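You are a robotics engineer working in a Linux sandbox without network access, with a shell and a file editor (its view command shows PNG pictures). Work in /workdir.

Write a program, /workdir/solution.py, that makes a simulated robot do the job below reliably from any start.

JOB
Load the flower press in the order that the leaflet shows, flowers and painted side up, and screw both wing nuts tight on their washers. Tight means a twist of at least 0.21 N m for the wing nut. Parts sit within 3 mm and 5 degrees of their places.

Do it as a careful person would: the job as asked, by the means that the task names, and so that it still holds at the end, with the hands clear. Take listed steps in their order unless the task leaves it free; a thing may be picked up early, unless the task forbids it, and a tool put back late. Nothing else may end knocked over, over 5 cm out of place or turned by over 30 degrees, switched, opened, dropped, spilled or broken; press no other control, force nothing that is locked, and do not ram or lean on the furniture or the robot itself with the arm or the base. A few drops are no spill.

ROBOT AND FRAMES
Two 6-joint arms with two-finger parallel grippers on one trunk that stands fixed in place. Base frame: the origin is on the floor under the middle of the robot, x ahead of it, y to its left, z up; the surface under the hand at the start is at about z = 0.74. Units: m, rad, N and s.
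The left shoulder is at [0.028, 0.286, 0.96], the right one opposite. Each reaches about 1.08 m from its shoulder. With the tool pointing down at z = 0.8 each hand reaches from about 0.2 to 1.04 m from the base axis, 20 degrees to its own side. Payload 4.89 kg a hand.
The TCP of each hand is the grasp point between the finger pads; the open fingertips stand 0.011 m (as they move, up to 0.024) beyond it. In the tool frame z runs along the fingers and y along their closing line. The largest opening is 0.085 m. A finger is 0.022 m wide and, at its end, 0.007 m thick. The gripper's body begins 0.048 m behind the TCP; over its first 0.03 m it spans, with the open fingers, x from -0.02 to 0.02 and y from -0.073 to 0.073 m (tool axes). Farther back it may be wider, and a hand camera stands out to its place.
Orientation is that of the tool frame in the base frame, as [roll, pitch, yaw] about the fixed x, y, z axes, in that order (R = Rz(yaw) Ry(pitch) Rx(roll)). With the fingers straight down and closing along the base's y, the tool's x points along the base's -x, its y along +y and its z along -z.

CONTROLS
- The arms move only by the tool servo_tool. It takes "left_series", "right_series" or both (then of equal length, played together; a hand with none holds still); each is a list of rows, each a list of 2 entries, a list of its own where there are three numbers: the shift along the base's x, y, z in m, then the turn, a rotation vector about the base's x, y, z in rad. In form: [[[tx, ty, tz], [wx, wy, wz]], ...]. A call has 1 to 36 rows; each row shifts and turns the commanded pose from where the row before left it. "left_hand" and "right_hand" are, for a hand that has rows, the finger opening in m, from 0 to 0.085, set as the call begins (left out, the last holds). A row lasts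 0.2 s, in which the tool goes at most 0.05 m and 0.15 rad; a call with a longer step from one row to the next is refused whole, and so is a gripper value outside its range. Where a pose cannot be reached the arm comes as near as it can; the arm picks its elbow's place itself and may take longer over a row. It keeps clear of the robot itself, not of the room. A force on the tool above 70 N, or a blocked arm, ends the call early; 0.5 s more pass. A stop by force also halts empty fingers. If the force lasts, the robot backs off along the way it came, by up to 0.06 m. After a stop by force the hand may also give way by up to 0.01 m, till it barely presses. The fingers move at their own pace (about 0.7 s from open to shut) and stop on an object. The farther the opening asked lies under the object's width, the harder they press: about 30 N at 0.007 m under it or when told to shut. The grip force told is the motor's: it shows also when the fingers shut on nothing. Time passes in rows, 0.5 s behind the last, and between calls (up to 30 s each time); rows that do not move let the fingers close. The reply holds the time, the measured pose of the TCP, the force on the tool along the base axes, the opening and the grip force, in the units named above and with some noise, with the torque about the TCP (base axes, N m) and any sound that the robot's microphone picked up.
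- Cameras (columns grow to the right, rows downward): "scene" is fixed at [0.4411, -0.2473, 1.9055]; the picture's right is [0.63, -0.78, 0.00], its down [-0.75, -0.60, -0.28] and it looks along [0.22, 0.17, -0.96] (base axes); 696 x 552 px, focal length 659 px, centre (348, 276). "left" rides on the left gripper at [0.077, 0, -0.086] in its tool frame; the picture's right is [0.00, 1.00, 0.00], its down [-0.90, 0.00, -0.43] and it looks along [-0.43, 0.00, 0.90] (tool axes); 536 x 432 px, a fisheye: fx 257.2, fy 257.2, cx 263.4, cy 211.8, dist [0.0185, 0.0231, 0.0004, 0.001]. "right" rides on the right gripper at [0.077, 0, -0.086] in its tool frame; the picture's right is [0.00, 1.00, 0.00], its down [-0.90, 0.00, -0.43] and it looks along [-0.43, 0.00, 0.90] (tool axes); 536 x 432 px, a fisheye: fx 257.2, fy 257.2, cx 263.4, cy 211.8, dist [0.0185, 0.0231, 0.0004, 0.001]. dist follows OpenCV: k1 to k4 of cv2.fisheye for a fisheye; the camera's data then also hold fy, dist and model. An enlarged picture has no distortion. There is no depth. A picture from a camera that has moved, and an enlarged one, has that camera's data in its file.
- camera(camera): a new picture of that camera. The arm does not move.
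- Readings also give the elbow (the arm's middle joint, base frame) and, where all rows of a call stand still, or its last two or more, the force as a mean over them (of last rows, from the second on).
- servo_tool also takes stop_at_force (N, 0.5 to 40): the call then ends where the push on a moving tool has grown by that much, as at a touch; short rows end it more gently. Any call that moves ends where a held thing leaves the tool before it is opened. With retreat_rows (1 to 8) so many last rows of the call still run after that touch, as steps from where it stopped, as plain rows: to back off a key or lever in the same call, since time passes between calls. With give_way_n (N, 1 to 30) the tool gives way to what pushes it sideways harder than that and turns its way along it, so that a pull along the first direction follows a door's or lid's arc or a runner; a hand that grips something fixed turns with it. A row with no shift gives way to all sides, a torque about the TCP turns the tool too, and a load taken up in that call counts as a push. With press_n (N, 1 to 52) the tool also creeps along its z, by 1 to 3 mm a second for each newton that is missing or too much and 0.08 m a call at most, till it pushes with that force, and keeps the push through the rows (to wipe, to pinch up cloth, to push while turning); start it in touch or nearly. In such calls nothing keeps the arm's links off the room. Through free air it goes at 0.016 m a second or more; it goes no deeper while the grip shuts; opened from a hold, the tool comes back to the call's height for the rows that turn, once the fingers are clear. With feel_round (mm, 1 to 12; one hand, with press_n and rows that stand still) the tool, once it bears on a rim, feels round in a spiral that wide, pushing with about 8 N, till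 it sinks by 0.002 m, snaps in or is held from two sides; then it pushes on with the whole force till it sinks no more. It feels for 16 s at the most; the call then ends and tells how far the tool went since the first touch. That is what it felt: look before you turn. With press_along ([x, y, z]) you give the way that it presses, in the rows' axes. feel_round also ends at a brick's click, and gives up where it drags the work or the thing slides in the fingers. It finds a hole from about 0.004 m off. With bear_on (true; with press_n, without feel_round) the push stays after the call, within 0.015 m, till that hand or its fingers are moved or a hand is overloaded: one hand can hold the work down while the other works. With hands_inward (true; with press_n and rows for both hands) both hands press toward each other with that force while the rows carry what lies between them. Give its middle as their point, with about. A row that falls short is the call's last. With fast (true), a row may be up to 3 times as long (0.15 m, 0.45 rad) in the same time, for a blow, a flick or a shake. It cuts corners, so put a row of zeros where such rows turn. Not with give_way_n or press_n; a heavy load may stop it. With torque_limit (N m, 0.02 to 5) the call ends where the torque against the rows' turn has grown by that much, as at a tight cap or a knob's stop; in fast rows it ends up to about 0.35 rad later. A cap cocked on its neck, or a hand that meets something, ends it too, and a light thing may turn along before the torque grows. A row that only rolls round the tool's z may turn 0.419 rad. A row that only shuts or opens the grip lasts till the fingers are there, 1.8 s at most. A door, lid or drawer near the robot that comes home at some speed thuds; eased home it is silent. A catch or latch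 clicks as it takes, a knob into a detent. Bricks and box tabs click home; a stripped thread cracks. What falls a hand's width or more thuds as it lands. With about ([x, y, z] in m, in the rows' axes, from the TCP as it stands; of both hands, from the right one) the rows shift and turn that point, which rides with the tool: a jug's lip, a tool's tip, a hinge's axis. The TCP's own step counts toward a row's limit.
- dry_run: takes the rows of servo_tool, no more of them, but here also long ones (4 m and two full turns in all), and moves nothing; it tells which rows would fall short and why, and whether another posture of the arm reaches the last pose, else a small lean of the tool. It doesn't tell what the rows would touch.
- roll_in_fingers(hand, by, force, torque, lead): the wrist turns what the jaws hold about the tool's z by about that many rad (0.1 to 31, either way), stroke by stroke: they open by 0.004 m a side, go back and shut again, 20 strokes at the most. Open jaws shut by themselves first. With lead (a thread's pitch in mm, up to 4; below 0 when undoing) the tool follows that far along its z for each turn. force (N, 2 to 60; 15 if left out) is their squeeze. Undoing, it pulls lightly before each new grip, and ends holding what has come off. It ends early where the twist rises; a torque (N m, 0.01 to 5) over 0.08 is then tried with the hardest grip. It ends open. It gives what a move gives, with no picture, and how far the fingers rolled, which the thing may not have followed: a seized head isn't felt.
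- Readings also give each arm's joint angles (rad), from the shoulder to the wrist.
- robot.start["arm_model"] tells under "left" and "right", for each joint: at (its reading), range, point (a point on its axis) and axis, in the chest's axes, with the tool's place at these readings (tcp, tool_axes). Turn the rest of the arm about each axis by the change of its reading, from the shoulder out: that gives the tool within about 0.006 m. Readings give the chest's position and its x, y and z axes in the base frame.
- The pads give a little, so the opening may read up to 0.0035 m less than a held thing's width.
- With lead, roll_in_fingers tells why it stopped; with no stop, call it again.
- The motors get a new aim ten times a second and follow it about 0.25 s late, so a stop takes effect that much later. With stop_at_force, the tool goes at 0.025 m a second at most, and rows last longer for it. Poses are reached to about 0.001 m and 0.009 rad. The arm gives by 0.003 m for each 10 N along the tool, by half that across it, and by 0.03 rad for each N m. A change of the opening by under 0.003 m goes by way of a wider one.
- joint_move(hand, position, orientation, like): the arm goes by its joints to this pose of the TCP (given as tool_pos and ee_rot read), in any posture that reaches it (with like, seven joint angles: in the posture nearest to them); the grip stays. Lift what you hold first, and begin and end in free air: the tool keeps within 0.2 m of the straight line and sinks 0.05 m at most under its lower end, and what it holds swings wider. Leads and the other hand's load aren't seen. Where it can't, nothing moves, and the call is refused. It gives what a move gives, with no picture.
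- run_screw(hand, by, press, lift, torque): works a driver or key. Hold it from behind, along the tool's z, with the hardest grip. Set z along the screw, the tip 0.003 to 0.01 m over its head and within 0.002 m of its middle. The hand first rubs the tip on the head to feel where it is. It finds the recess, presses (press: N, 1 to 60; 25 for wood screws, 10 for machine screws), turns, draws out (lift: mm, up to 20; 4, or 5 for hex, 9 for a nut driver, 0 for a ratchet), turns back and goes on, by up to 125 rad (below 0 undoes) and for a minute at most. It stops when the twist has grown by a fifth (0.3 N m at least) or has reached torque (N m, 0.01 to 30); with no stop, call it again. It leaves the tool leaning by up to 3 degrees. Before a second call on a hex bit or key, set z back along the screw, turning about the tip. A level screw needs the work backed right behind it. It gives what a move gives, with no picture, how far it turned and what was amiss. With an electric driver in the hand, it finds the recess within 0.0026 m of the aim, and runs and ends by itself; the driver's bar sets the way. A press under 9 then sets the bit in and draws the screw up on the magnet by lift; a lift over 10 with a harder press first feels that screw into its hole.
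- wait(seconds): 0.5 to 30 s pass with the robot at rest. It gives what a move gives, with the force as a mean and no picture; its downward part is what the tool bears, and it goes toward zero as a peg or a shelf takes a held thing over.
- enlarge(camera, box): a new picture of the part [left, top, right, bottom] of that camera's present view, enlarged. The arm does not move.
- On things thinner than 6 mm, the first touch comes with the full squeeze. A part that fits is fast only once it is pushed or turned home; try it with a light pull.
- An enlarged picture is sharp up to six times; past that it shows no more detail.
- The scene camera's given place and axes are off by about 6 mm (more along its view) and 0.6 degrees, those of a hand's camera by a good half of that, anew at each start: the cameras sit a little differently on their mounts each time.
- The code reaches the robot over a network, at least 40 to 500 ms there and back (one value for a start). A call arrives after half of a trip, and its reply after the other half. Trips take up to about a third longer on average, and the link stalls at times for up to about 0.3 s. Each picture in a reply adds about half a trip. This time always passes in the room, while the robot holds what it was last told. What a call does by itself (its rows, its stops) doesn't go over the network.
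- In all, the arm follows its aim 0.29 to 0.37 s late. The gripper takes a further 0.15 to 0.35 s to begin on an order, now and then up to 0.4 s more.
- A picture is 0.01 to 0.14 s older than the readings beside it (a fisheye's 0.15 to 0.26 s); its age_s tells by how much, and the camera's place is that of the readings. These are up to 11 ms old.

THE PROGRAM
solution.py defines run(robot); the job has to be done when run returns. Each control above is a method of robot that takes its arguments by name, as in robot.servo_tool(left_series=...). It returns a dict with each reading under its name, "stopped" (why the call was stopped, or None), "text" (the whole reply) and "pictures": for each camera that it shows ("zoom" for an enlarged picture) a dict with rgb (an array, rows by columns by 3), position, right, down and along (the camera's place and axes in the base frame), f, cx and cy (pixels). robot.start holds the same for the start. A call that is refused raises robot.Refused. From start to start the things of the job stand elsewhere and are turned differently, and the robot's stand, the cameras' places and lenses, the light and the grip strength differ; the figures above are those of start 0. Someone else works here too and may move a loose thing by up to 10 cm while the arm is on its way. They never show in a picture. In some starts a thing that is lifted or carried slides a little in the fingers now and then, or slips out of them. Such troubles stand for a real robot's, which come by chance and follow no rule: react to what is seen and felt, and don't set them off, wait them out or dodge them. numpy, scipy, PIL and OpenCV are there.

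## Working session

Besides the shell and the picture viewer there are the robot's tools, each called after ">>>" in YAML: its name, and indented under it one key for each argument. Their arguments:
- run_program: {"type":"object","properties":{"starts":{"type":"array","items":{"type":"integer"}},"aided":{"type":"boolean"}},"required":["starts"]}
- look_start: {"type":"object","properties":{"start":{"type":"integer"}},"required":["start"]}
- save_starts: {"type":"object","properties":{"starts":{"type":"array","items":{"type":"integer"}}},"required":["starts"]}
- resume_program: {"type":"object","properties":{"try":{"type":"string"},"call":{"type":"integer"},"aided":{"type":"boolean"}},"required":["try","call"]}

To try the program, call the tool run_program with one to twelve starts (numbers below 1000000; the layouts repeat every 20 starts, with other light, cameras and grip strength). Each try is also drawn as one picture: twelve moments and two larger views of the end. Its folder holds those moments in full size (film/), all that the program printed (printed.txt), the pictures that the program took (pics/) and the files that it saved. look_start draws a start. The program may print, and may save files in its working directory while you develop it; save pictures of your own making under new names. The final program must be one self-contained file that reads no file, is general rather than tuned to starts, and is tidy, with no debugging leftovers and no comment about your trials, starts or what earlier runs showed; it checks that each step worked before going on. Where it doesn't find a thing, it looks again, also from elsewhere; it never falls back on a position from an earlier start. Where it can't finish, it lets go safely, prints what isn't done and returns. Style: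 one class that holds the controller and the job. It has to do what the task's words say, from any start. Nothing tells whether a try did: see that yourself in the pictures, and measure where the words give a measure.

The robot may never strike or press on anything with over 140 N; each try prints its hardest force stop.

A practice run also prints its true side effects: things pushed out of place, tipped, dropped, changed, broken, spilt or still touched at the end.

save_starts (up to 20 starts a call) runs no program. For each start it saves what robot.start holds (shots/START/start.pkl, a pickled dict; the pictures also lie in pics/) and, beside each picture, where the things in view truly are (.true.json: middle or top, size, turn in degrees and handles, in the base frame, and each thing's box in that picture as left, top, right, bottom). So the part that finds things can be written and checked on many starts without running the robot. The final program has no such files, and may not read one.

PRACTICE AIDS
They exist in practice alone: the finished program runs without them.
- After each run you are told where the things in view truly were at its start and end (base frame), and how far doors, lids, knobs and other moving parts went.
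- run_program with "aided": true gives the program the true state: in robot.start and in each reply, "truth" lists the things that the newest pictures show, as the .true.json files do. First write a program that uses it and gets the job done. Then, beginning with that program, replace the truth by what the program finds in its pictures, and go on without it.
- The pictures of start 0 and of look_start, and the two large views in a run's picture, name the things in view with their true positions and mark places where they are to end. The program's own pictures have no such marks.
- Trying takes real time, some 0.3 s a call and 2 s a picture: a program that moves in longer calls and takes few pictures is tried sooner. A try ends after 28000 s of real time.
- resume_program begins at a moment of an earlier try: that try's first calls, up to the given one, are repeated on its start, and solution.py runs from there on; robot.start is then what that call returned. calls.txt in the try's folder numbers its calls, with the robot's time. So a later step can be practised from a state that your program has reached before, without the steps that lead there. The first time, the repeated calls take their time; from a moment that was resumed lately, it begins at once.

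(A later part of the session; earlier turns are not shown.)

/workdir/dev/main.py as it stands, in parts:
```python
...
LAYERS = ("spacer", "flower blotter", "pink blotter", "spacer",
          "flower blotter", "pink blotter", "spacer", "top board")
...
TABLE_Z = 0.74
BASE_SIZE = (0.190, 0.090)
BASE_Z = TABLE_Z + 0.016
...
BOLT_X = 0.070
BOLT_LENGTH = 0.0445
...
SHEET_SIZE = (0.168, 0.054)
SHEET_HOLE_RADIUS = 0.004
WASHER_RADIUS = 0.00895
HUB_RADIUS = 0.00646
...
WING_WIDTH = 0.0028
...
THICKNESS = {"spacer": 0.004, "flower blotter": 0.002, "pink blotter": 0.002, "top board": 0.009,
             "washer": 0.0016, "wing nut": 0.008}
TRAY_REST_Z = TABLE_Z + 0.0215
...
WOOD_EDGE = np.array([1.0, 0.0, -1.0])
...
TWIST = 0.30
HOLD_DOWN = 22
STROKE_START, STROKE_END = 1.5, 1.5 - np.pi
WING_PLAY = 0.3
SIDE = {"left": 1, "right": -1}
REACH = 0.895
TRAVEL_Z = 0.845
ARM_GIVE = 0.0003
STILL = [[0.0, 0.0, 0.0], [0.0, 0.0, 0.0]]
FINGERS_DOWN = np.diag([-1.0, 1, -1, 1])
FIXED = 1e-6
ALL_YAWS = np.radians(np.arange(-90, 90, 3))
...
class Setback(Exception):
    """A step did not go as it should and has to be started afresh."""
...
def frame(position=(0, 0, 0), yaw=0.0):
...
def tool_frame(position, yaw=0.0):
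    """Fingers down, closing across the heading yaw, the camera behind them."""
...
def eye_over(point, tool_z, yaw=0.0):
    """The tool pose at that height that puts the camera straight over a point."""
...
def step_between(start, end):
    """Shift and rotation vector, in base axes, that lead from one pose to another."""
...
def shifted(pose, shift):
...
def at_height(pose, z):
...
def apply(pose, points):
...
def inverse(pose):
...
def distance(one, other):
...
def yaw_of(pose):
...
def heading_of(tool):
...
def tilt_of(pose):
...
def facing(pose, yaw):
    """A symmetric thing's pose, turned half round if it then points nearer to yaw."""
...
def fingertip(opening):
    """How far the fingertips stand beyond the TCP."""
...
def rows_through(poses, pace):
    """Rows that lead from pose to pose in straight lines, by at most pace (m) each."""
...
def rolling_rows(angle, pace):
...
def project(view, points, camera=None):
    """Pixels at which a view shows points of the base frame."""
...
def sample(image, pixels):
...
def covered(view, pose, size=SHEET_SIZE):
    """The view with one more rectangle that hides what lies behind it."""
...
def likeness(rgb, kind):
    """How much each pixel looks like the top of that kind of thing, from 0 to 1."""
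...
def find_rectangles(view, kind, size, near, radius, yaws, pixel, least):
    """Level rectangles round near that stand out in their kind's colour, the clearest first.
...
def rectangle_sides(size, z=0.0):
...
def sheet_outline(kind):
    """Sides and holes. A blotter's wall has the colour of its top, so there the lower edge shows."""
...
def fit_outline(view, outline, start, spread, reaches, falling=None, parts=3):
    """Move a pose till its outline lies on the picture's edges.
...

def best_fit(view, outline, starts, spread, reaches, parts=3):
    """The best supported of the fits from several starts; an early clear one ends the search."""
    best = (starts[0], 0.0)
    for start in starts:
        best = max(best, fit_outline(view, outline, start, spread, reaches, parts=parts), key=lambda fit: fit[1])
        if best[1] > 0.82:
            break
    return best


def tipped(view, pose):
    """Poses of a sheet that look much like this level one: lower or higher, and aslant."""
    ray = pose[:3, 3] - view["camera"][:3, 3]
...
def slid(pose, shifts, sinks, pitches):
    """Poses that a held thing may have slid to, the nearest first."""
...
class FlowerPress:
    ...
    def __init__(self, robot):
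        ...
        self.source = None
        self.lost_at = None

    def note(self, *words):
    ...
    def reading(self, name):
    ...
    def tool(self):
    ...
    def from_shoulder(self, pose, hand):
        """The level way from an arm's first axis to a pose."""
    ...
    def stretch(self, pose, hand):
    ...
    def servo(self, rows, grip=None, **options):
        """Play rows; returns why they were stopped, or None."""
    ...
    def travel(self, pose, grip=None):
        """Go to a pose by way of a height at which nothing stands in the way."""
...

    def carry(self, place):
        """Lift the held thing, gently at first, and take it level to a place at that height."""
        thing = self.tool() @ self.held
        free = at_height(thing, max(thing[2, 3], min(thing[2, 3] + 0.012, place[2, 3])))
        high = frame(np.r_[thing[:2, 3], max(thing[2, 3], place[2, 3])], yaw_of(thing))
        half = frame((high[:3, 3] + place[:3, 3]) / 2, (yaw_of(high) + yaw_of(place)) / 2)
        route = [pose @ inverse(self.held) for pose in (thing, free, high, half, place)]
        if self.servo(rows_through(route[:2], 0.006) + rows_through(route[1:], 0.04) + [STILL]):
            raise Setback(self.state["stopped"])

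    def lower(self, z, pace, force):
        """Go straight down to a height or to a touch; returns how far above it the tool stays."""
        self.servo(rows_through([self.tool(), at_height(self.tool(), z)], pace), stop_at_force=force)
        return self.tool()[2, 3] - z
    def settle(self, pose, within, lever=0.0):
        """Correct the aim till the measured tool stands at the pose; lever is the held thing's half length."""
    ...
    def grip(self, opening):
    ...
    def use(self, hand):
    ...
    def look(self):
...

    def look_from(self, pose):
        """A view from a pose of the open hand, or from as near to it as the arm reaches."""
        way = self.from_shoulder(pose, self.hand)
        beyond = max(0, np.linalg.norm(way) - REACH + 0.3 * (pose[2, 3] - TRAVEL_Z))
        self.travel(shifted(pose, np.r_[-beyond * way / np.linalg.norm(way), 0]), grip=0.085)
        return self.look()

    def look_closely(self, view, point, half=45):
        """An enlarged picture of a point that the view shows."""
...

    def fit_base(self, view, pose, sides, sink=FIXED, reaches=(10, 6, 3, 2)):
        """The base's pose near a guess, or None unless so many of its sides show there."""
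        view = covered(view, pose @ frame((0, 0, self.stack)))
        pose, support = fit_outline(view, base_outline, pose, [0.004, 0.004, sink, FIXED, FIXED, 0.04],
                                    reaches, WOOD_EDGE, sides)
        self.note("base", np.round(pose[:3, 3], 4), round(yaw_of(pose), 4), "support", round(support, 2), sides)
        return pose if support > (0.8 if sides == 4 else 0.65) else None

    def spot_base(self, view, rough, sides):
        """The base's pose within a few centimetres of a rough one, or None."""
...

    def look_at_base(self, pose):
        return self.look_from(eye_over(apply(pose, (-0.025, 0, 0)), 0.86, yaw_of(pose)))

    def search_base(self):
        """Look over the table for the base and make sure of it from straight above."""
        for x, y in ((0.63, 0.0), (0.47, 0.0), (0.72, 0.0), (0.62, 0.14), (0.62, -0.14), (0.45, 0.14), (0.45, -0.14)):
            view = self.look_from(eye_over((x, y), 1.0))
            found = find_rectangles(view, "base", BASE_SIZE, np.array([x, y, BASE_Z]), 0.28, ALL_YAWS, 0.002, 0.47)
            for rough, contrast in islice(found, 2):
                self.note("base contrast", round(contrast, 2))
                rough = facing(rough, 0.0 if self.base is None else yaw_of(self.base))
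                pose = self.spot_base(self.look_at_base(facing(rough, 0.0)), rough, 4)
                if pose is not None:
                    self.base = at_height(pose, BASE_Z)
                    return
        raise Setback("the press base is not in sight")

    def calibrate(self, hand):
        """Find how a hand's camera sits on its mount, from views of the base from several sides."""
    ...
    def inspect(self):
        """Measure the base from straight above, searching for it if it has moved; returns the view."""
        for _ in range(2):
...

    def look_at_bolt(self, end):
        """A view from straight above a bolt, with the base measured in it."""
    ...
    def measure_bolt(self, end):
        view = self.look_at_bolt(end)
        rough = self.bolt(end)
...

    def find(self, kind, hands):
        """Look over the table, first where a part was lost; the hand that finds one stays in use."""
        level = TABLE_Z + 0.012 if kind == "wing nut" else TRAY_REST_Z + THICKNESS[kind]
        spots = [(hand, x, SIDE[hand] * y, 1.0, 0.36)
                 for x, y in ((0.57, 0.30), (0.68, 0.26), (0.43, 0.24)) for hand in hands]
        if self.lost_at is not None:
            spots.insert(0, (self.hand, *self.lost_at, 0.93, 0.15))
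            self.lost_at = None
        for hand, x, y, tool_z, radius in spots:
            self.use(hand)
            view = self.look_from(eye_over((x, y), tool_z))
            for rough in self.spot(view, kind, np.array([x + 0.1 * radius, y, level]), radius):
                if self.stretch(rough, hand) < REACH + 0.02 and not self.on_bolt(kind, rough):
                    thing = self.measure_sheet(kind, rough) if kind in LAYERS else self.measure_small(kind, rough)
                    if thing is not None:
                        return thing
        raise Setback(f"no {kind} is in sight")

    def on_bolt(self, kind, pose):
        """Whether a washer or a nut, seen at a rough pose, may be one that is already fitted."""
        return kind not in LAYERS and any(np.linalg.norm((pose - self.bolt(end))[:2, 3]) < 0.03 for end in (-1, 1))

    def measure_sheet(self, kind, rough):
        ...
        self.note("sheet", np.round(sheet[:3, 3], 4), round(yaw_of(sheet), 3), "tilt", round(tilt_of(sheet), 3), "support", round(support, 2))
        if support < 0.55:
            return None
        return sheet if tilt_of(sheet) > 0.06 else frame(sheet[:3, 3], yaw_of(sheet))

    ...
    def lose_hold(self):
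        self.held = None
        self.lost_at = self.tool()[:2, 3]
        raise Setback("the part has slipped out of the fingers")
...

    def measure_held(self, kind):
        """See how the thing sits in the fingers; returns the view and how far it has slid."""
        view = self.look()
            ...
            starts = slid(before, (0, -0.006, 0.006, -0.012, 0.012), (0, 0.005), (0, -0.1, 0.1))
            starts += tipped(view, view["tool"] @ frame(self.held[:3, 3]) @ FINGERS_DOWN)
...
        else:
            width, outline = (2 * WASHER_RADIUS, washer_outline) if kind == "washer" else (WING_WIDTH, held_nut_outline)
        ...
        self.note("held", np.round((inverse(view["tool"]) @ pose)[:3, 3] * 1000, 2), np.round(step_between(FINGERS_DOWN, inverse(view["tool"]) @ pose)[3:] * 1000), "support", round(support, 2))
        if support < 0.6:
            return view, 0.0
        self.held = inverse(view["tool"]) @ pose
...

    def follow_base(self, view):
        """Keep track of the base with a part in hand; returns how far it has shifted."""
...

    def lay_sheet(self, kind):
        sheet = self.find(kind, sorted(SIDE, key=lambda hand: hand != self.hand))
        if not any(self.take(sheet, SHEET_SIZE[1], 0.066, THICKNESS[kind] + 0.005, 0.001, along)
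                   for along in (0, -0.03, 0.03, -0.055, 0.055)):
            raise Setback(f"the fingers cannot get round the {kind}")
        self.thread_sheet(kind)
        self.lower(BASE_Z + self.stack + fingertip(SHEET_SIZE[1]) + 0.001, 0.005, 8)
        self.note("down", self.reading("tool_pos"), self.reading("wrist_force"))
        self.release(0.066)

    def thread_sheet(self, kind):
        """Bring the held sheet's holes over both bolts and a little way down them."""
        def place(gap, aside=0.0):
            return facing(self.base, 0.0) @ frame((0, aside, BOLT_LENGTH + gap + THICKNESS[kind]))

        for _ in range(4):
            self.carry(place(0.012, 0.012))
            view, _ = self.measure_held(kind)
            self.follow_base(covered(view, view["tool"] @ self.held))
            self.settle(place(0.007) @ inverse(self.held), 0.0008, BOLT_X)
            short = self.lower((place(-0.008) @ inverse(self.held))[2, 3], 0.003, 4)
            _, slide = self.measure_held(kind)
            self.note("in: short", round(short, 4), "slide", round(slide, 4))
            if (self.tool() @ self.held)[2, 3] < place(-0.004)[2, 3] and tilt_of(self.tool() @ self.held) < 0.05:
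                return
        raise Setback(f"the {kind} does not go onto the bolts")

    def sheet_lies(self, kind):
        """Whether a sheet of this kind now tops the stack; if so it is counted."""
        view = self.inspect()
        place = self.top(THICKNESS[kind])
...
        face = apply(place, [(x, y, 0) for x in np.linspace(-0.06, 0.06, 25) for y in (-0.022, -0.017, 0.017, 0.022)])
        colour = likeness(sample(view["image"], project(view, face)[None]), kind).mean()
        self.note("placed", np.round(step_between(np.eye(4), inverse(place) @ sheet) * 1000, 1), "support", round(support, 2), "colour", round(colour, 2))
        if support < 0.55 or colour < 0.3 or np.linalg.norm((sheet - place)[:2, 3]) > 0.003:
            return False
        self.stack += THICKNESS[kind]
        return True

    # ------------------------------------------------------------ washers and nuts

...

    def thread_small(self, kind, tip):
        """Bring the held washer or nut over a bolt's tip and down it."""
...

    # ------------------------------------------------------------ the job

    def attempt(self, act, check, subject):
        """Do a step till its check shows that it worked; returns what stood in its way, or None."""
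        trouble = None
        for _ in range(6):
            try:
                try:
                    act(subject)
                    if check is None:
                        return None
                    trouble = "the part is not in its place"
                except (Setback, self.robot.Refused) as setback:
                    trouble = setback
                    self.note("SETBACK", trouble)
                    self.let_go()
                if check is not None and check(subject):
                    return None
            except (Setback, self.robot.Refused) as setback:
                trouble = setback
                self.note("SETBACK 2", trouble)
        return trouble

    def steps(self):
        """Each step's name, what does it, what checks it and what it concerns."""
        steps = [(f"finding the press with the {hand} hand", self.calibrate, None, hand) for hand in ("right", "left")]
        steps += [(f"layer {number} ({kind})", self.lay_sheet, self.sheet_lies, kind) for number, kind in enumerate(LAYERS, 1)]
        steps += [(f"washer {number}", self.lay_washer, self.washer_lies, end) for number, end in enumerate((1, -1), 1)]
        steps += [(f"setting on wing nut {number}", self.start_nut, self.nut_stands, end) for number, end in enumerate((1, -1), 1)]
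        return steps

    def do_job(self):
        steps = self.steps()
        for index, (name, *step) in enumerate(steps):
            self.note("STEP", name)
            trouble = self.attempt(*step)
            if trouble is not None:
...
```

View /workdir/pics/m.png

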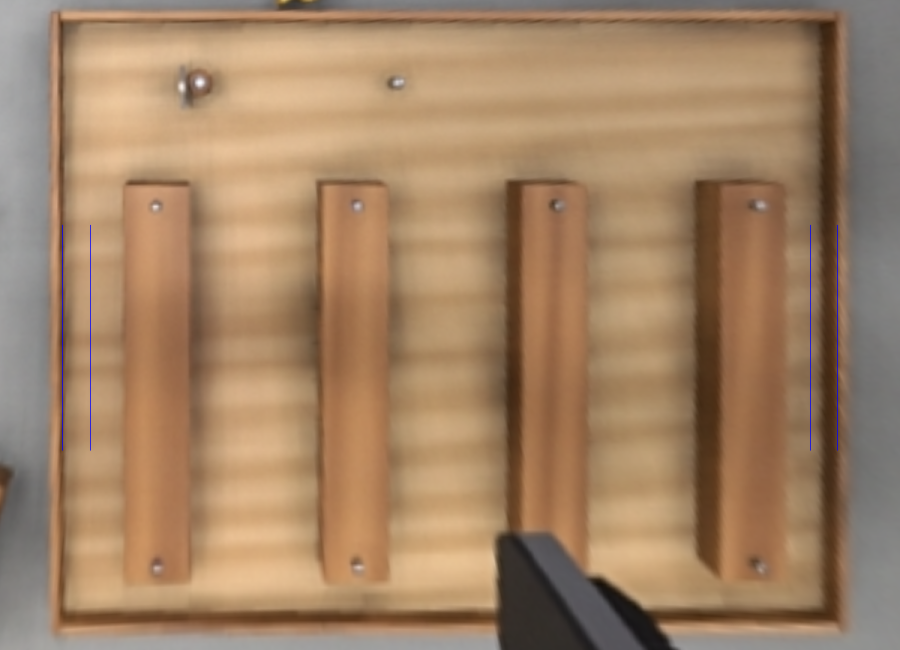

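```bash
cd /workdir/dev && cat > ed.py <<'EOF'
class Ed:
    def __init__(s,f='/workdir/dev/main.py'): s.f=f; s.s=open(f).read()
    def sub(s,a,b,all=False):
        n=s.s.count(a); assert n>=1,('missing',a); assert all or n==1,('many',n,a); s.s=s.s.replace(a,b)
    def between(s,a,b,new):
        i=s.s.index(a); j=s.s.index(b,i+1); s.s=s.s[:i]+new+s.s[j:]
    def method(s,name,new):
        import re
        m=re.search(r'^    def '+name+r'\(.*?(?=^    def |^    # ---|^\S)',s.s,re.S|re.M); assert m,name
        tail='\n\n' if s.s[m.end()]!=' ' else '\n'
        s.s=s.s[:m.start()]+(new.strip('\n')+'\n'+tail if new else '')+s.s[m.end():]
    def func(s,name,new):
        import re
        m=re.search(r'^def '+name+r'\(.*?(?=^def |^# ---|^class )',s.s,re.S|re.M); assert m,name
        s.s=s.s[:m.start()]+(new.strip('\n')+'\n\n\n' if new else '')+s.s[m.end():]
    def save(s): open(s.f,'w').write(s.s)
EOF
python3 - <<'EOF'
from ed import Ed
e=Ed()
e.sub('SHEET_HOLE_RADIUS = 0.004','SHEET_HOLE_RADIUS = 0.00375')
e.func('best_fit','''
def best_fit(view, outline, starts, spread, reaches, parts=3):
    """The best supported of the fits from several starts; a later one has to be clearly better."""
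    best = (starts[0], 0.0)
    for start in starts:
        fit = fit_outline(view, outline, start, spread, reaches, parts=parts)
        if fit[1] > best[1] + 0.06:
            best = fit
        if best[1] > 0.82:
            break
    return best
''')
e.method('carry','''
    def carry(self, place):
        """Lift the held thing, gently at first, and take it to a place, with the fingertips above the bolts."""
        thing, goal = self.tool() @ self.held, place @ inverse(self.held)
        clear = BASE_Z + BOLT_LENGTH + fingertip(self.reading("width")) + 0.005 + 0.04 * tilt_of(goal)
        place = shifted(place, (0, 0, max(0, clear - goal[2, 3])))
        free = at_height(thing, np.clip(place[2, 3], thing[2, 3], thing[2, 3] + 0.012))
        high = frame(np.r_[thing[:2, 3], max(thing[2, 3], place[2, 3])], yaw_of(thing))
        half = frame((high[:3, 3] + place[:3, 3]) / 2, (yaw_of(high) + yaw_of(place)) / 2)
        route = [pose @ inverse(self.held) for pose in (thing, free, high, half, place)]
        if self.servo(rows_through(route[:2], 0.006) + rows_through(route[1:], 0.04) + [STILL]):
            raise Setback(self.state["stopped"])
''')
e.method('look_from','''
    def look_from(self, pose):
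        """A view from a pose, or from as near to it as the arm reaches; an empty hand opens wide."""
        way = self.from_shoulder(pose, self.hand)
        beyond = max(0, np.linalg.norm(way) - REACH + 0.3 * (pose[2, 3] - TRAVEL_Z))
        self.travel(shifted(pose, np.r_[-beyond * way / np.linalg.norm(way), 0]), 0.085 if self.held is None else None)
        return self.look()
''')
e.method('fit_base','''
    def fit_base(self, view, pose, sides, sink=FIXED, reaches=(10, 6, 3, 2)):
        """The base's pose near a guess, or None unless so many of its sides show there."""
        view = covered(view, pose @ frame((0, 0, self.stack)))
        pose, support = fit_outline(view, base_outline, pose, [0.004, 0.004, sink, FIXED, FIXED, 0.04],
                                    reaches, WOOD_EDGE, sides)
        self.note("base", np.round(pose[:3, 3], 4), round(yaw_of(pose), 4), "support", round(support, 2), sides)
        return pose if support > 0.7 else None
''')
e.method('look_at_base','''
    def look_over(self, base, x):
        """A view from straight above a point of the base's middle line, the base across the picture."""
        heading = yaw_of(facing(base @ frame(yaw=np.pi / 2), 0.6 * SIDE[self.hand]))
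        return self.look_from(eye_over(apply(base, (x, 0, 0)), TRAVEL_Z + 0.005, heading))
''')
e.method('search_base','''
    def search_base(self):
        """Look over the table for the base and make sure of both its ends from close by."""
        for x, y in ((0.63, 0.0), (0.47, 0.0), (0.72, 0.0), (0.62, 0.14), (0.62, -0.14), (0.45, 0.14), (0.45, -0.14)):
            view = self.look_from(eye_over((x, y), 1.0))
            found = find_rectangles(view, "base", BASE_SIZE, np.array([x, y, BASE_Z]), 0.28, ALL_YAWS, 0.002, 0.45)
            for pose, contrast in islice(found, 2):
                self.note("base contrast", round(contrast, 2))
                pose = facing(pose, 0.0 if self.base is None else yaw_of(self.base))
                pose = self.spot_base(self.look_over(pose, -BOLT_X), pose, 3)
                if pose is not None and self.fit_base(self.look_over(pose, BOLT_X), pose, 3, 0.005) is not None:
                    self.base = at_height(pose, BASE_Z)
                    return
        raise Setback("the press base is not in sight")
''')
e.method('inspect','''
    def inspect(self, x):
        """Measure the base from above a point of it, searching for it if it has moved; returns the view."""
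        for _ in range(2):
            view = self.look_over(self.base, x)
            pose = self.fit_base(view, self.base, 3)
            if pose is not None:
                self.base = pose
                return view
            self.search_base()
        raise Setback("the press base cannot be measured")
''')
e.method('look_at_bolt','')
e.sub('self.look_at_bolt(end)','self.inspect(end * BOLT_X)',True)
e.method('find','''
    def find(self, kind, hands):
        """Look over the table, first where a part was lost; the hand that finds one stays in use."""
        level = TABLE_Z + 0.012 if kind == "wing nut" else TRAY_REST_Z + THICKNESS[kind]
        spots = [(hand, (x, SIDE[hand] * y), 1.0, 0.36)
                 for x, y in ((0.57, 0.30), (0.68, 0.26), (0.43, 0.24)) for hand in hands]
        trail, self.trail = self.trail, None
        if trail is not None:
            spots.insert(0, (self.hand, trail.mean(0), 0.98, 0.26))
        for hand, (x, y), tool_z, radius in spots:
            self.use(hand)
            found = self.spot(self.look_from(eye_over((x, y), tool_z)), kind, np.array([x + 0.03, y, level]), radius)
            if trail is not None:
                found.sort(key=lambda rough: np.linalg.norm(trail - rough[:2, 3], axis=1).min() > 0.04)
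            for rough in found:
                if self.stretch(rough, hand) < REACH + 0.02 and not self.on_bolt(kind, rough):
                    thing = self.measure_sheet(kind, rough) if kind in LAYERS else self.measure_small(kind, rough)
                    if thing is not None:
                        return thing
        raise Setback(f"no {kind} is in sight")
''')
e.sub('self.lost_at = None','self.trail = None')
e.sub('self.lost_at = self.tool()[:2, 3]','self.trail = np.linspace(self.source[:2, 3], self.tool()[:2, 3], 20)')
e.sub('''        if support < 0.55:
            return None
        return sheet if''','''        if support < 0.72:
            return None
        return sheet if''')
e.sub('''            starts += tipped(view, view["tool"] @ frame(self.held[:3, 3]) @ FINGERS_DOWN)
            pose, support = best_fit(view, sheet_outline(kind), starts, [0.003, 0.0005, 0.003, 0.03, 0.05, 0.005], (5, 3, 2), 4)
''','''            roll = 0.005
            if tilt_of(self.held) > 0.05:
                starts, roll = starts[:1] + tipped(view, view["tool"] @ frame(self.held[:3, 3]) @ FINGERS_DOWN), 0.05
            pose, support = best_fit(view, sheet_outline(kind), starts,
                                     [0.003, 0.0005, 0.003, roll, 0.05, 0.005], (5, 3, 2), 4)
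''')
e.method('measure_held', e.s[e.s.index('    def measure_held'):e.s.index('        if support < 0.6:\n            return view, 0.0')].replace("returns the view and how far it has slid","returns the view")+'''        if support > 0.6:
            self.held = inverse(view["tool"]) @ pose
        return view
''')
e.method('follow_base','')
e.between('    def lay_sheet','    # ------------------------------------------------------------ washers','''    def lay_sheet(self, kind):
        sheet = self.find(kind, sorted(SIDE, key=lambda hand: hand != self.hand))
        if not any(self.take(sheet, SHEET_SIZE[1], opening, THICKNESS[kind] + 0.009, 0.001, along)
                   for along, opening in ((0, 0.06), (0, 0.066), (-0.03, 0.062), (0.03, 0.062), (-0.055, 0.062), (0.055, 0.062))):
            raise Setback(f"the fingers cannot get round the {kind}")
        self.thread_sheet(kind)
        self.lower(BASE_Z + self.stack + fingertip(SHEET_SIZE[1]) + 0.001, 0.005, 6)
        self.note("down", self.reading("tool_pos"), self.reading("wrist_force"))
        self.release(0.066)

    def thread_sheet(self, kind):
        """Bring the held sheet's holes over both bolts and a little way down them."""
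        def place(gap, x=0.0, y=0.0):
            return facing(self.base, 0.0) @ frame((x, y, BOLT_LENGTH + gap + THICKNESS[kind]))

        for _ in range(4):
            self.carry(place(0.012, 0.005, 0.012))
            view = self.measure_held(kind)
            base = self.fit_base(covered(view, view["tool"] @ self.held), self.base, 1, reaches=(6, 3, 2))
            if base is None:
                raise Setback("the press base has moved")
            self.base = base
            self.settle(place(0.007) @ inverse(self.held), 0.0008, BOLT_X)
            short = self.lower((place(-0.008) @ inverse(self.held))[2, 3], 0.003, 4)
            sheet = self.measure_held(kind)["tool"] @ self.held
            self.note("in: short", round(short, 4))
            if max(apply(sheet, [(-BOLT_X, 0, 0), (BOLT_X, 0, 0)])[:, 2]) < place(-0.003)[2, 3]:
                return
        raise Setback(f"the {kind} does not go onto the bolts")

    def sheet_lies(self, kind, laid):
        """Whether a sheet of this kind now tops the stack; if so it is counted.

        A spacer hardly stands out from the bare base, so one that was laid there needs less proof.
        """
        view = self.inspect(-0.06)
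        place = self.top(THICKNESS[kind])
        sheet, support = fit_outline(view, sheet_outline(kind), place, [0.002, 0.002, 0.003, 0.02, 0.02, 0.02], (5, 3, 2), parts=5)
        face = apply(place, [(x, y, 0) for x in np.linspace(-0.06, 0.06, 25) for y in (-0.022, -0.017, 0.017, 0.022)])
        colour = likeness(sample(view["image"], project(view, face)[None]), kind).mean()
        self.note("placed", np.round(step_between(np.eye(4), inverse(place) @ sheet) * 1000, 1), "support", round(support, 2), "colour", round(colour, 2))
        lies = colour > 0.25 and (laid or support > 0.45 and np.linalg.norm((sheet - place)[:2, 3]) < 0.003)
        self.stack += THICKNESS[kind] * lies
        return lies

''')
e.between('    def thread_small','    # ------------------------------------------------------------ the job','''    def thread_small(self, kind, end, tip):
        """Bring the held washer or nut over a bolt's tip and down it."""
        def place(gap):
            return frame(tip + (0, 0, gap + THICKNESS[kind]), yaw) @ frame((shift, 0, 0))

        yaw = np.clip(heading_of(self.tool()), -1.5, 1.5)
        for shift in (0.0, 0.0, 0.001, -0.001, 0.0):
            self.carry(place(0.009))
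            if not self.board_stays(self.measure_held(kind)):
                tip = self.measure_bolt(end)
                self.carry(place(0.009))
                self.measure_held(kind)
            self.settle(place(0.004) @ inverse(self.held), 0.0004)
            short = self.lower((place(-0.0075) @ inverse(self.held))[2, 3], 0.002, 2.5)
            self.note("in: short", round(short, 4))
            if short < 0.003:
                return
            self.carry(place(0.009))
            tip = self.measure_bolt(end)
        raise Setback(f"the {kind} does not go onto the bolt")

    def board_stays(self, view):
        """Whether the top board shows where it was last measured."""
        board, support = fit_outline(view, lambda eye: rectangle_sides(SHEET_SIZE), self.top(),
                                     [0.002, 0.002, 0.0005, FIXED, FIXED, 0.02], (5, 3, 2), parts=2)
        self.note("board", np.round((board - self.top())[:3, 3] * 1000, 1), "support", round(support, 2))
        return support > 0.55 and distance(board, self.top()) < 0.0025

    def lay_washer(self, end):
        washer, tip = self.fetch_small("washer", end)
        if not self.take(frame(washer[:3, 3]), 2 * WASHER_RADIUS, 0.026, 0.008, 0.0008):
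            raise Setback("the fingers cannot get round the washer")
        self.thread_small("washer", end, tip)
        self.lower(BASE_Z + self.stack + fingertip(0.018) + 0.001, 0.003, 6)
        self.release(0.03)

    def washer_lies(self, end, laid):
        view = self.inspect(end * BOLT_X)
        washer = self.fit_small(view, "washer", self.top(THICKNESS["washer"]) @ frame((end * BOLT_X, 0, 0)))
        return washer is not None and np.linalg.norm((washer - self.bolt(end))[:2, 3]) < 0.003

    def start_nut(self, end):
        nut, tip = self.fetch_small("wing nut", end)
        nut = facing(nut, 0.9 * nut[1, 3])
        if not any(self.take(nut, WING_WIDTH, 0.008, -0.0015, -0.004, along) for along in (0, -0.009, 0.009)):
            raise Setback("the fingers cannot get round the wing nut")
        self.thread_small("wing nut", end, tip)
        self.release(0.042)

    def nut_on(self, end):
        """The nut that stands on a bolt, or None."""
        view = self.inspect(end * BOLT_X)
        for rough in self.spot(view, "wing nut", self.bolt(end)[:3, 3], 0.006):
            nut = self.fit_small(view, "wing nut", rough)
            if nut is not None and np.linalg.norm((nut - self.bolt(end))[:2, 3]) < 0.003:
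                return nut
        return None

    def nut_stands(self, end, laid):
        return self.nut_on(end) is not None

    # ------------------------------------------------------------ screwing

    def ease_off(self):
        """Take back the push that the hand still exerts."""
        self.servo(rows_through([np.eye(4), frame((0, 0, ARM_GIVE * max(self.reading("wrist_force")[2], 0)))], 0.01))

    def hub_grasp(self, centre, yaw):
        """The tool pose for a hub, the fingertips clear of the washer."""
        return tool_frame(np.r_[centre, self.top(THICKNESS["washer"] + 0.004)[2, 3] + fingertip(2 * HUB_RADIUS)], yaw)

    def grip_hub(self):
        self.grip(0.004)
        self.note("hub", self.reading("tool_pos"), round(heading_of(self.tool()), 2), self.reading("width"), self.reading("grasp_force"), self.reading("wrist_force"))
        if not self.grips(2 * HUB_RADIUS):
            raise Setback("the fingers do not hold the wing nut's hub")

    def regrip_hub(self, centre):
        """Open the fingers, turn them back by half a turn and shut them again."""
        self.ease_off()
        shift = rows_through([frame(self.tool()[:3, 3]), frame(self.hub_grasp(centre, 0)[:3, 3])], 0.005)
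        self.servo([STILL] + rolling_rows(np.pi, 0.4) + shift, 0.042)
        self.grip_hub()

    def twist(self):
        """The torque with which the fingers bear on the nut, as a mean where it matters."""
        readings = [self.reading("wrist_torque")[2]]
        while len(readings) < 4 and not 0.12 < np.mean(readings) < TWIST - 0.07:
            self.state = self.robot.wait(seconds=0.5)
            readings.append(self.reading("wrist_torque")[2])
        self.note("twist", readings, self.reading("tool_pos"), round(heading_of(self.tool()), 2), self.reading("wrist_force"))
        return np.mean(readings)

    def screw_down(self, end):
        """Run a nut down in half turns and tighten it in small steps."""
        self.use(min(SIDE, key=lambda hand: self.stretch(self.bolt(end), hand) - 0.2 * (hand == self.hand) * (self.stretch(self.bolt(end), hand) < REACH)))
        nut = self.nut_on(end)
        if nut is None:
            raise Setback("the wing nut does not stand on its bolt")
        centre = nut[:2, 3]
        grasp = self.hub_grasp(centre, yaw_of(facing(nut, 0.6)) - WING_PLAY)
        self.travel(shifted(grasp, (0, 0, 0.024)), 0.036)
        self.settle(shifted(grasp, (0, 0, 0.02)), 0.0006)
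        if self.lower(grasp[2, 3], 0.005, 5) > 0.002:
            raise Setback("the fingers cannot get round the wing nut's hub")
        self.grip_hub()
        turned, seated = 0.0, False
        for _ in range(50):
            if heading_of(self.tool()) < STROKE_END + 0.1:
                self.regrip_hub(self.tool()[:2, 3])
            before = heading_of(self.tool())
            if seated:
                self.servo(rolling_rows(-0.12, 0.06) + [STILL], press_n=HOLD_DOWN, bear_on=True)
                twist = self.twist()
                if twist >= TWIST:
                    break
                seated = twist > 0.06
            else:
                seated = bool(self.servo(rolling_rows(STROKE_END - before, 0.4 if turned < 8 * np.pi else 0.2),
                                         press_n=4 if turned < np.pi else HOLD_DOWN, torque_limit=0.15))
                self.note("stroke", self.reading("tool_pos"), round(heading_of(self.tool()), 2), self.reading("width"), self.reading("wrist_force"), self.reading("wrist_torque"))
            turned += before - heading_of(self.tool())
        else:
            raise Setback("the wing nut does not get tight")
        self.note("turned", turned / np.pi)
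        self.ease_off()
        self.release(0.03)

    def nut_seated(self, end, tightened):
        """Whether a nut that took the twist sits on its washer."""
        nut = self.nut_on(end) if tightened else None
        return tightened

''')
e.method('attempt','''
    def attempt(self, act, check, subject):
        """Do a step till its check shows that it worked; returns what stood in its way, or None."""
        trouble, acted = None, False
        for _ in range(7):
            try:
                if trouble is not None:
                    self.let_go()
                    if check(subject, acted):
                        return None
                acted = False
                act(subject)
                acted = True
                if check(subject, acted):
                    return None
                trouble, acted = "the part is not in its place", False
            except (Setback, self.robot.Refused) as setback:
                trouble = setback
            self.note("SETBACK", trouble)
        return trouble
''')
e.method('steps','''
    def steps(self):
        """Each step's name, what does it, what checks it and what it concerns."""
        for hand in ("right", "left"):
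            yield f"finding the press with the {hand} hand", self.calibrate, lambda hand, done: done, hand
        for number, kind in enumerate(LAYERS, 1):
            yield f"layer {number} ({kind})", self.lay_sheet, self.sheet_lies, kind
        for number, end in enumerate((1, -1), 1):
            yield f"washer {number}", self.lay_washer, self.washer_lies, end
        for number, end in enumerate((1, -1), 1):
            yield f"setting on wing nut {number}", self.start_nut, self.nut_stands, end
            yield f"tightening wing nut {number}", self.screw_down, self.nut_seated, end
''')
e.sub('steps = self.steps()','steps = list(self.steps())')
e.save()
EOF
cat > t13.py <<'EOF'
from off import *
import re
j,st=start_job(0); j.note=lambda *w:None
for st in (0,4,6,8,11,12,13):
    L=open(f'/workdir/runs/010_start{st}/log.txt').read().split('\n'); kind=None; out=[]; H=[]; B=[]
    for l in L:
        m=re.search(r'STEP layer \d \((.*)\)',l)
        if m: kind=m[1]
        if 'STEP washer' in l: kind='small'
        m=re.search(r'v(\d+)\] sheet \[ *(\S+) +(\S+) +([^] ]+) *\] (\S+)',l)
        if m:
            v=lv(f'010_start{st}:{m[1]}')
            p,c=next(find_rectangles(v,kind,SHEET_SIZE,np.r_[v['tool'][:2,3],TRAY_REST_Z+THICKNESS[kind]],0.04,ALL_YAWS,0.002,0.2))
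            s,sup=best_fit(v,sheet_outline(kind),tipped(v,p),[0.004, 0.004, 0.008, 0.06, 0.05, 0.04], (10, 6, 3, 2), 5)
            out.append(f'{kind[0]}{sup:.2f}/{tilt_of(s):.2f}')
        m=re.search(r'v(\d+)\] held',l)
        if m and kind!='small':
            v=lv(f'010_start{st}:{m[1]}')
            if tilt_of(v['held'])<0.05:
                p,s=best_fit(v,sheet_outline(kind),slid(v['tool']@v['held'],(0,),(0,0.005),(0,)),[0.003, 0.0005, 0.003, 0.005, 0.05, 0.005], (5, 3, 2),4); H.append(f'{s:.2f}')
        elif m:
            v=lv(f'010_start{st}:{int(m[1])-1}'); top=v['base']@frame((0,0,v['stack']))
            b,s=fit_outline(v, lambda eye: rectangle_sides(SHEET_SIZE), top,[0.002, 0.002, 0.0005, FIXED, FIXED, 0.02], (5, 3, 2), parts=2); B.append(f'{s:.2f}/{distance(b,top)*1000:.1f}')
    print(st,*out); print('   held',*H); print('   board',*B)
EOF
python3 t13.py
```

```text
0 s0.95/0.01 f0.96/0.00 p0.94/0.01 s0.83/0.04 f0.95/0.01 p0.94/0.01 s0.96/0.01 t1.00/0.01 t0.99/0.02 t0.99/0.31 t0.98/0.32 t0.98/0.32 t0.98/0.33
   held 0.87 0.80 0.90 0.87 0.92 0.77 0.91 0.82 0.89 0.79 0.86 0.89 0.88 0.82 0.80 0.84 0.84 0.88 0.95
   board
4 s0.97/0.00 f0.95/0.00 p0.95/0.00 s0.94/0.00 f0.97/0.01 p0.94/0.00 s0.85/0.03 t0.91/0.01
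   held 0.89 0.82 0.91 0.87 0.87 0.87 0.78 0.82 0.81 0.84 0.87 0.91 0.91 0.91 0.83 0.84 0.67 0.88 0.78 0.79
   board 0.80/2.1 0.65/1.3 1.00/1.3 1.00/1.1 0.97/0.9 1.00/1.4 1.00/0.8 1.00/1.3
6 s0.95/0.00 f0.95/0.00 p0.94/0.00 s0.96/0.01 f0.97/0.01 p0.94/0.01 s0.97/0.00 t0.92/0.00
   held 0.76 0.73 0.86 0.86 0.80 0.85 0.77 0.79 0.91 0.90 0.88 0.82 0.86 0.84 0.85 0.83 0.85 0.79
   board 0.79/1.3 0.83/1.8 1.00/0.3 1.00/0.7 1.00/0.5 1.00/1.2
8 s0.94/0.01 f0.95/0.00 p0.95/0.01 s0.97/0.00 f0.96/0.01 p0.95/0.01 s0.98/0.00 t0.97/0.01
   held 0.72 0.80 0.91 0.88 0.89 0.88 0.70 0.82 0.93 0.87 0.83 0.86 0.83 0.87 0.80 0.87 0.96 0.95
   board 0.95/0.7 0.89/0.1 0.90/0.7 0.91/0.5 0.92/0.8
11 s0.99/0.01 f0.96/0.00 p0.95/0.00 s0.96/0.00 f0.97/0.00 p0.97/0.01 p0.94/0.01 s0.95/0.01 t0.97/0.00
   held 0.73 0.80 0.90 0.88 0.91 0.84 0.50 0.89 0.83 0.67 0.74 0.75 0.84 0.75 0.66 0.75 0.83 0.88
   board 0.91/1.2 0.92/0.8 0.96/1.2 0.94/1.3 0.99/1.4 0.96/1.2 0.95/1.3 0.95/1.5 0.95/1.4 0.96/1.4
12 s0.95/0.01 f0.98/0.00 p0.96/0.01 s0.96/0.00 f0.95/0.00 p0.95/0.00 s0.92/0.00 t1.00/0.01
   held 0.85 0.84 0.86 0.88 0.89 0.90 0.83 0.83 0.91 0.87 0.83 0.88 0.91 0.83 0.92 0.86
   board 0.78/0.5 0.67/0.9 0.67/1.3 0.71/0.8 0.71/0.9 0.66/1.1
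13 s0.94/0.00 s0.94/0.00 f0.96/0.01 p0.96/0.01 s0.49/0.02 s0.58/0.03 s0.50/0.08 s0.56/0.01 s0.54/0.02 s0.62/0.02 s0.58/0.02 s0.55/0.11
   held 0.77 0.70 0.68 0.66 0.91 0.87 0.82 0.86 0.46
   board
```

```bash
cd /workdir; ls; ls runs; wc -l dev/main.py; cat dev/build.sh; cat dev/hooks.py; nproc
```

```text
__pycache__
dev
pics
runs
shots
solution.py
start0
002_start0
003_start0
004_start0
004_start1
004_start2
005_start0
005_start1
005_start11
005_start18
006_start1
007_start1
008_start1
009_start0
009_start11
009_start13
009_start18
009_start4
009_start8
010_start0
010_start11
010_start12
010_start13
010_start18
010_start4
010_start6
010_start8
1059 dev/main.py
#!/bin/bash
cd /workdir; cat dev/main.py dev/hooks.py "$@" > solution.py; python3 -m py_compile solution.py && date


# ======================= development hooks =======================
import pickle as _pk, traceback as _tb, sys as _sys, os as _os
class _Count:
    def __init__(s, robot): s._r = robot; s.n = 0; s.start = robot.start; s.Refused = robot.Refused; s.truth = robot.start.get('truth'); s.t = robot.start['t']; s.log=None
    def __getattr__(s, name):
        f = getattr(s._r, name)
        def g(**k):
            r = f(**k); s.n += 1
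            if r.get('truth'): s.truth = r['truth']
            s.t = r.get('t', s.t)
            for l in r['text'].split('\n'):
                if s.log and ('sound' in l or 'heard' in l or 'short' in l or 'thud' in l or 'crack' in l or 'click' in l): s.log('TEXT', l)
            return r
        return g
class Dev(FlowerPress):
    def __init__(s, robot):
        s.logf = open('log.txt', 'w'); s.nv = 0
        super().__init__(_Count(robot)); s.robot.log = s.note
    def note(s, *w):
        print(f'[{s.robot.n} {s.robot.t:.0f}s v{s.nv}]', *w, file=s.logf, flush=True)
        if w[0] == 'STEP': s.checkpoint(str(s.robot.n))
    def as_view(s, picture):
        v = super().as_view(picture); s.nv += 1
        d = {k: x for k, x in v.items() if k not in ('image', 'smooth')}
        d.update(png=cv2.imencode('.png', picture['rgb'])[1], balance=s.balance[s.hand], hand=s.hand, truth=s.robot.truth, call=s.robot.n,
                 by=[f.name for f in _tb.extract_stack()[-6:-1]], base=s.base, stack=s.stack, held=s.held, mount=s.mount[s.hand])
        _pk.dump(d, open(f'v{s.nv:03d}.pkl', 'wb'))
        return v
    def checkpoint(s, name):
        _pk.dump({k: v for k, v in s.__dict__.items() if k not in ('robot', 'logf', 'state', 'nv')}, open(f'ck_{name}.pkl', 'wb'))
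def run(robot):
    np.set_printoptions(suppress=True, linewidth=200, legacy='1.25')
    d = Dev(robot)
    try:
        d.do_job()
    except Exception:
        d.note(_tb.format_exc()); print('EXC', _tb.format_exc()[-300:])
    d.checkpoint('end')
2
```

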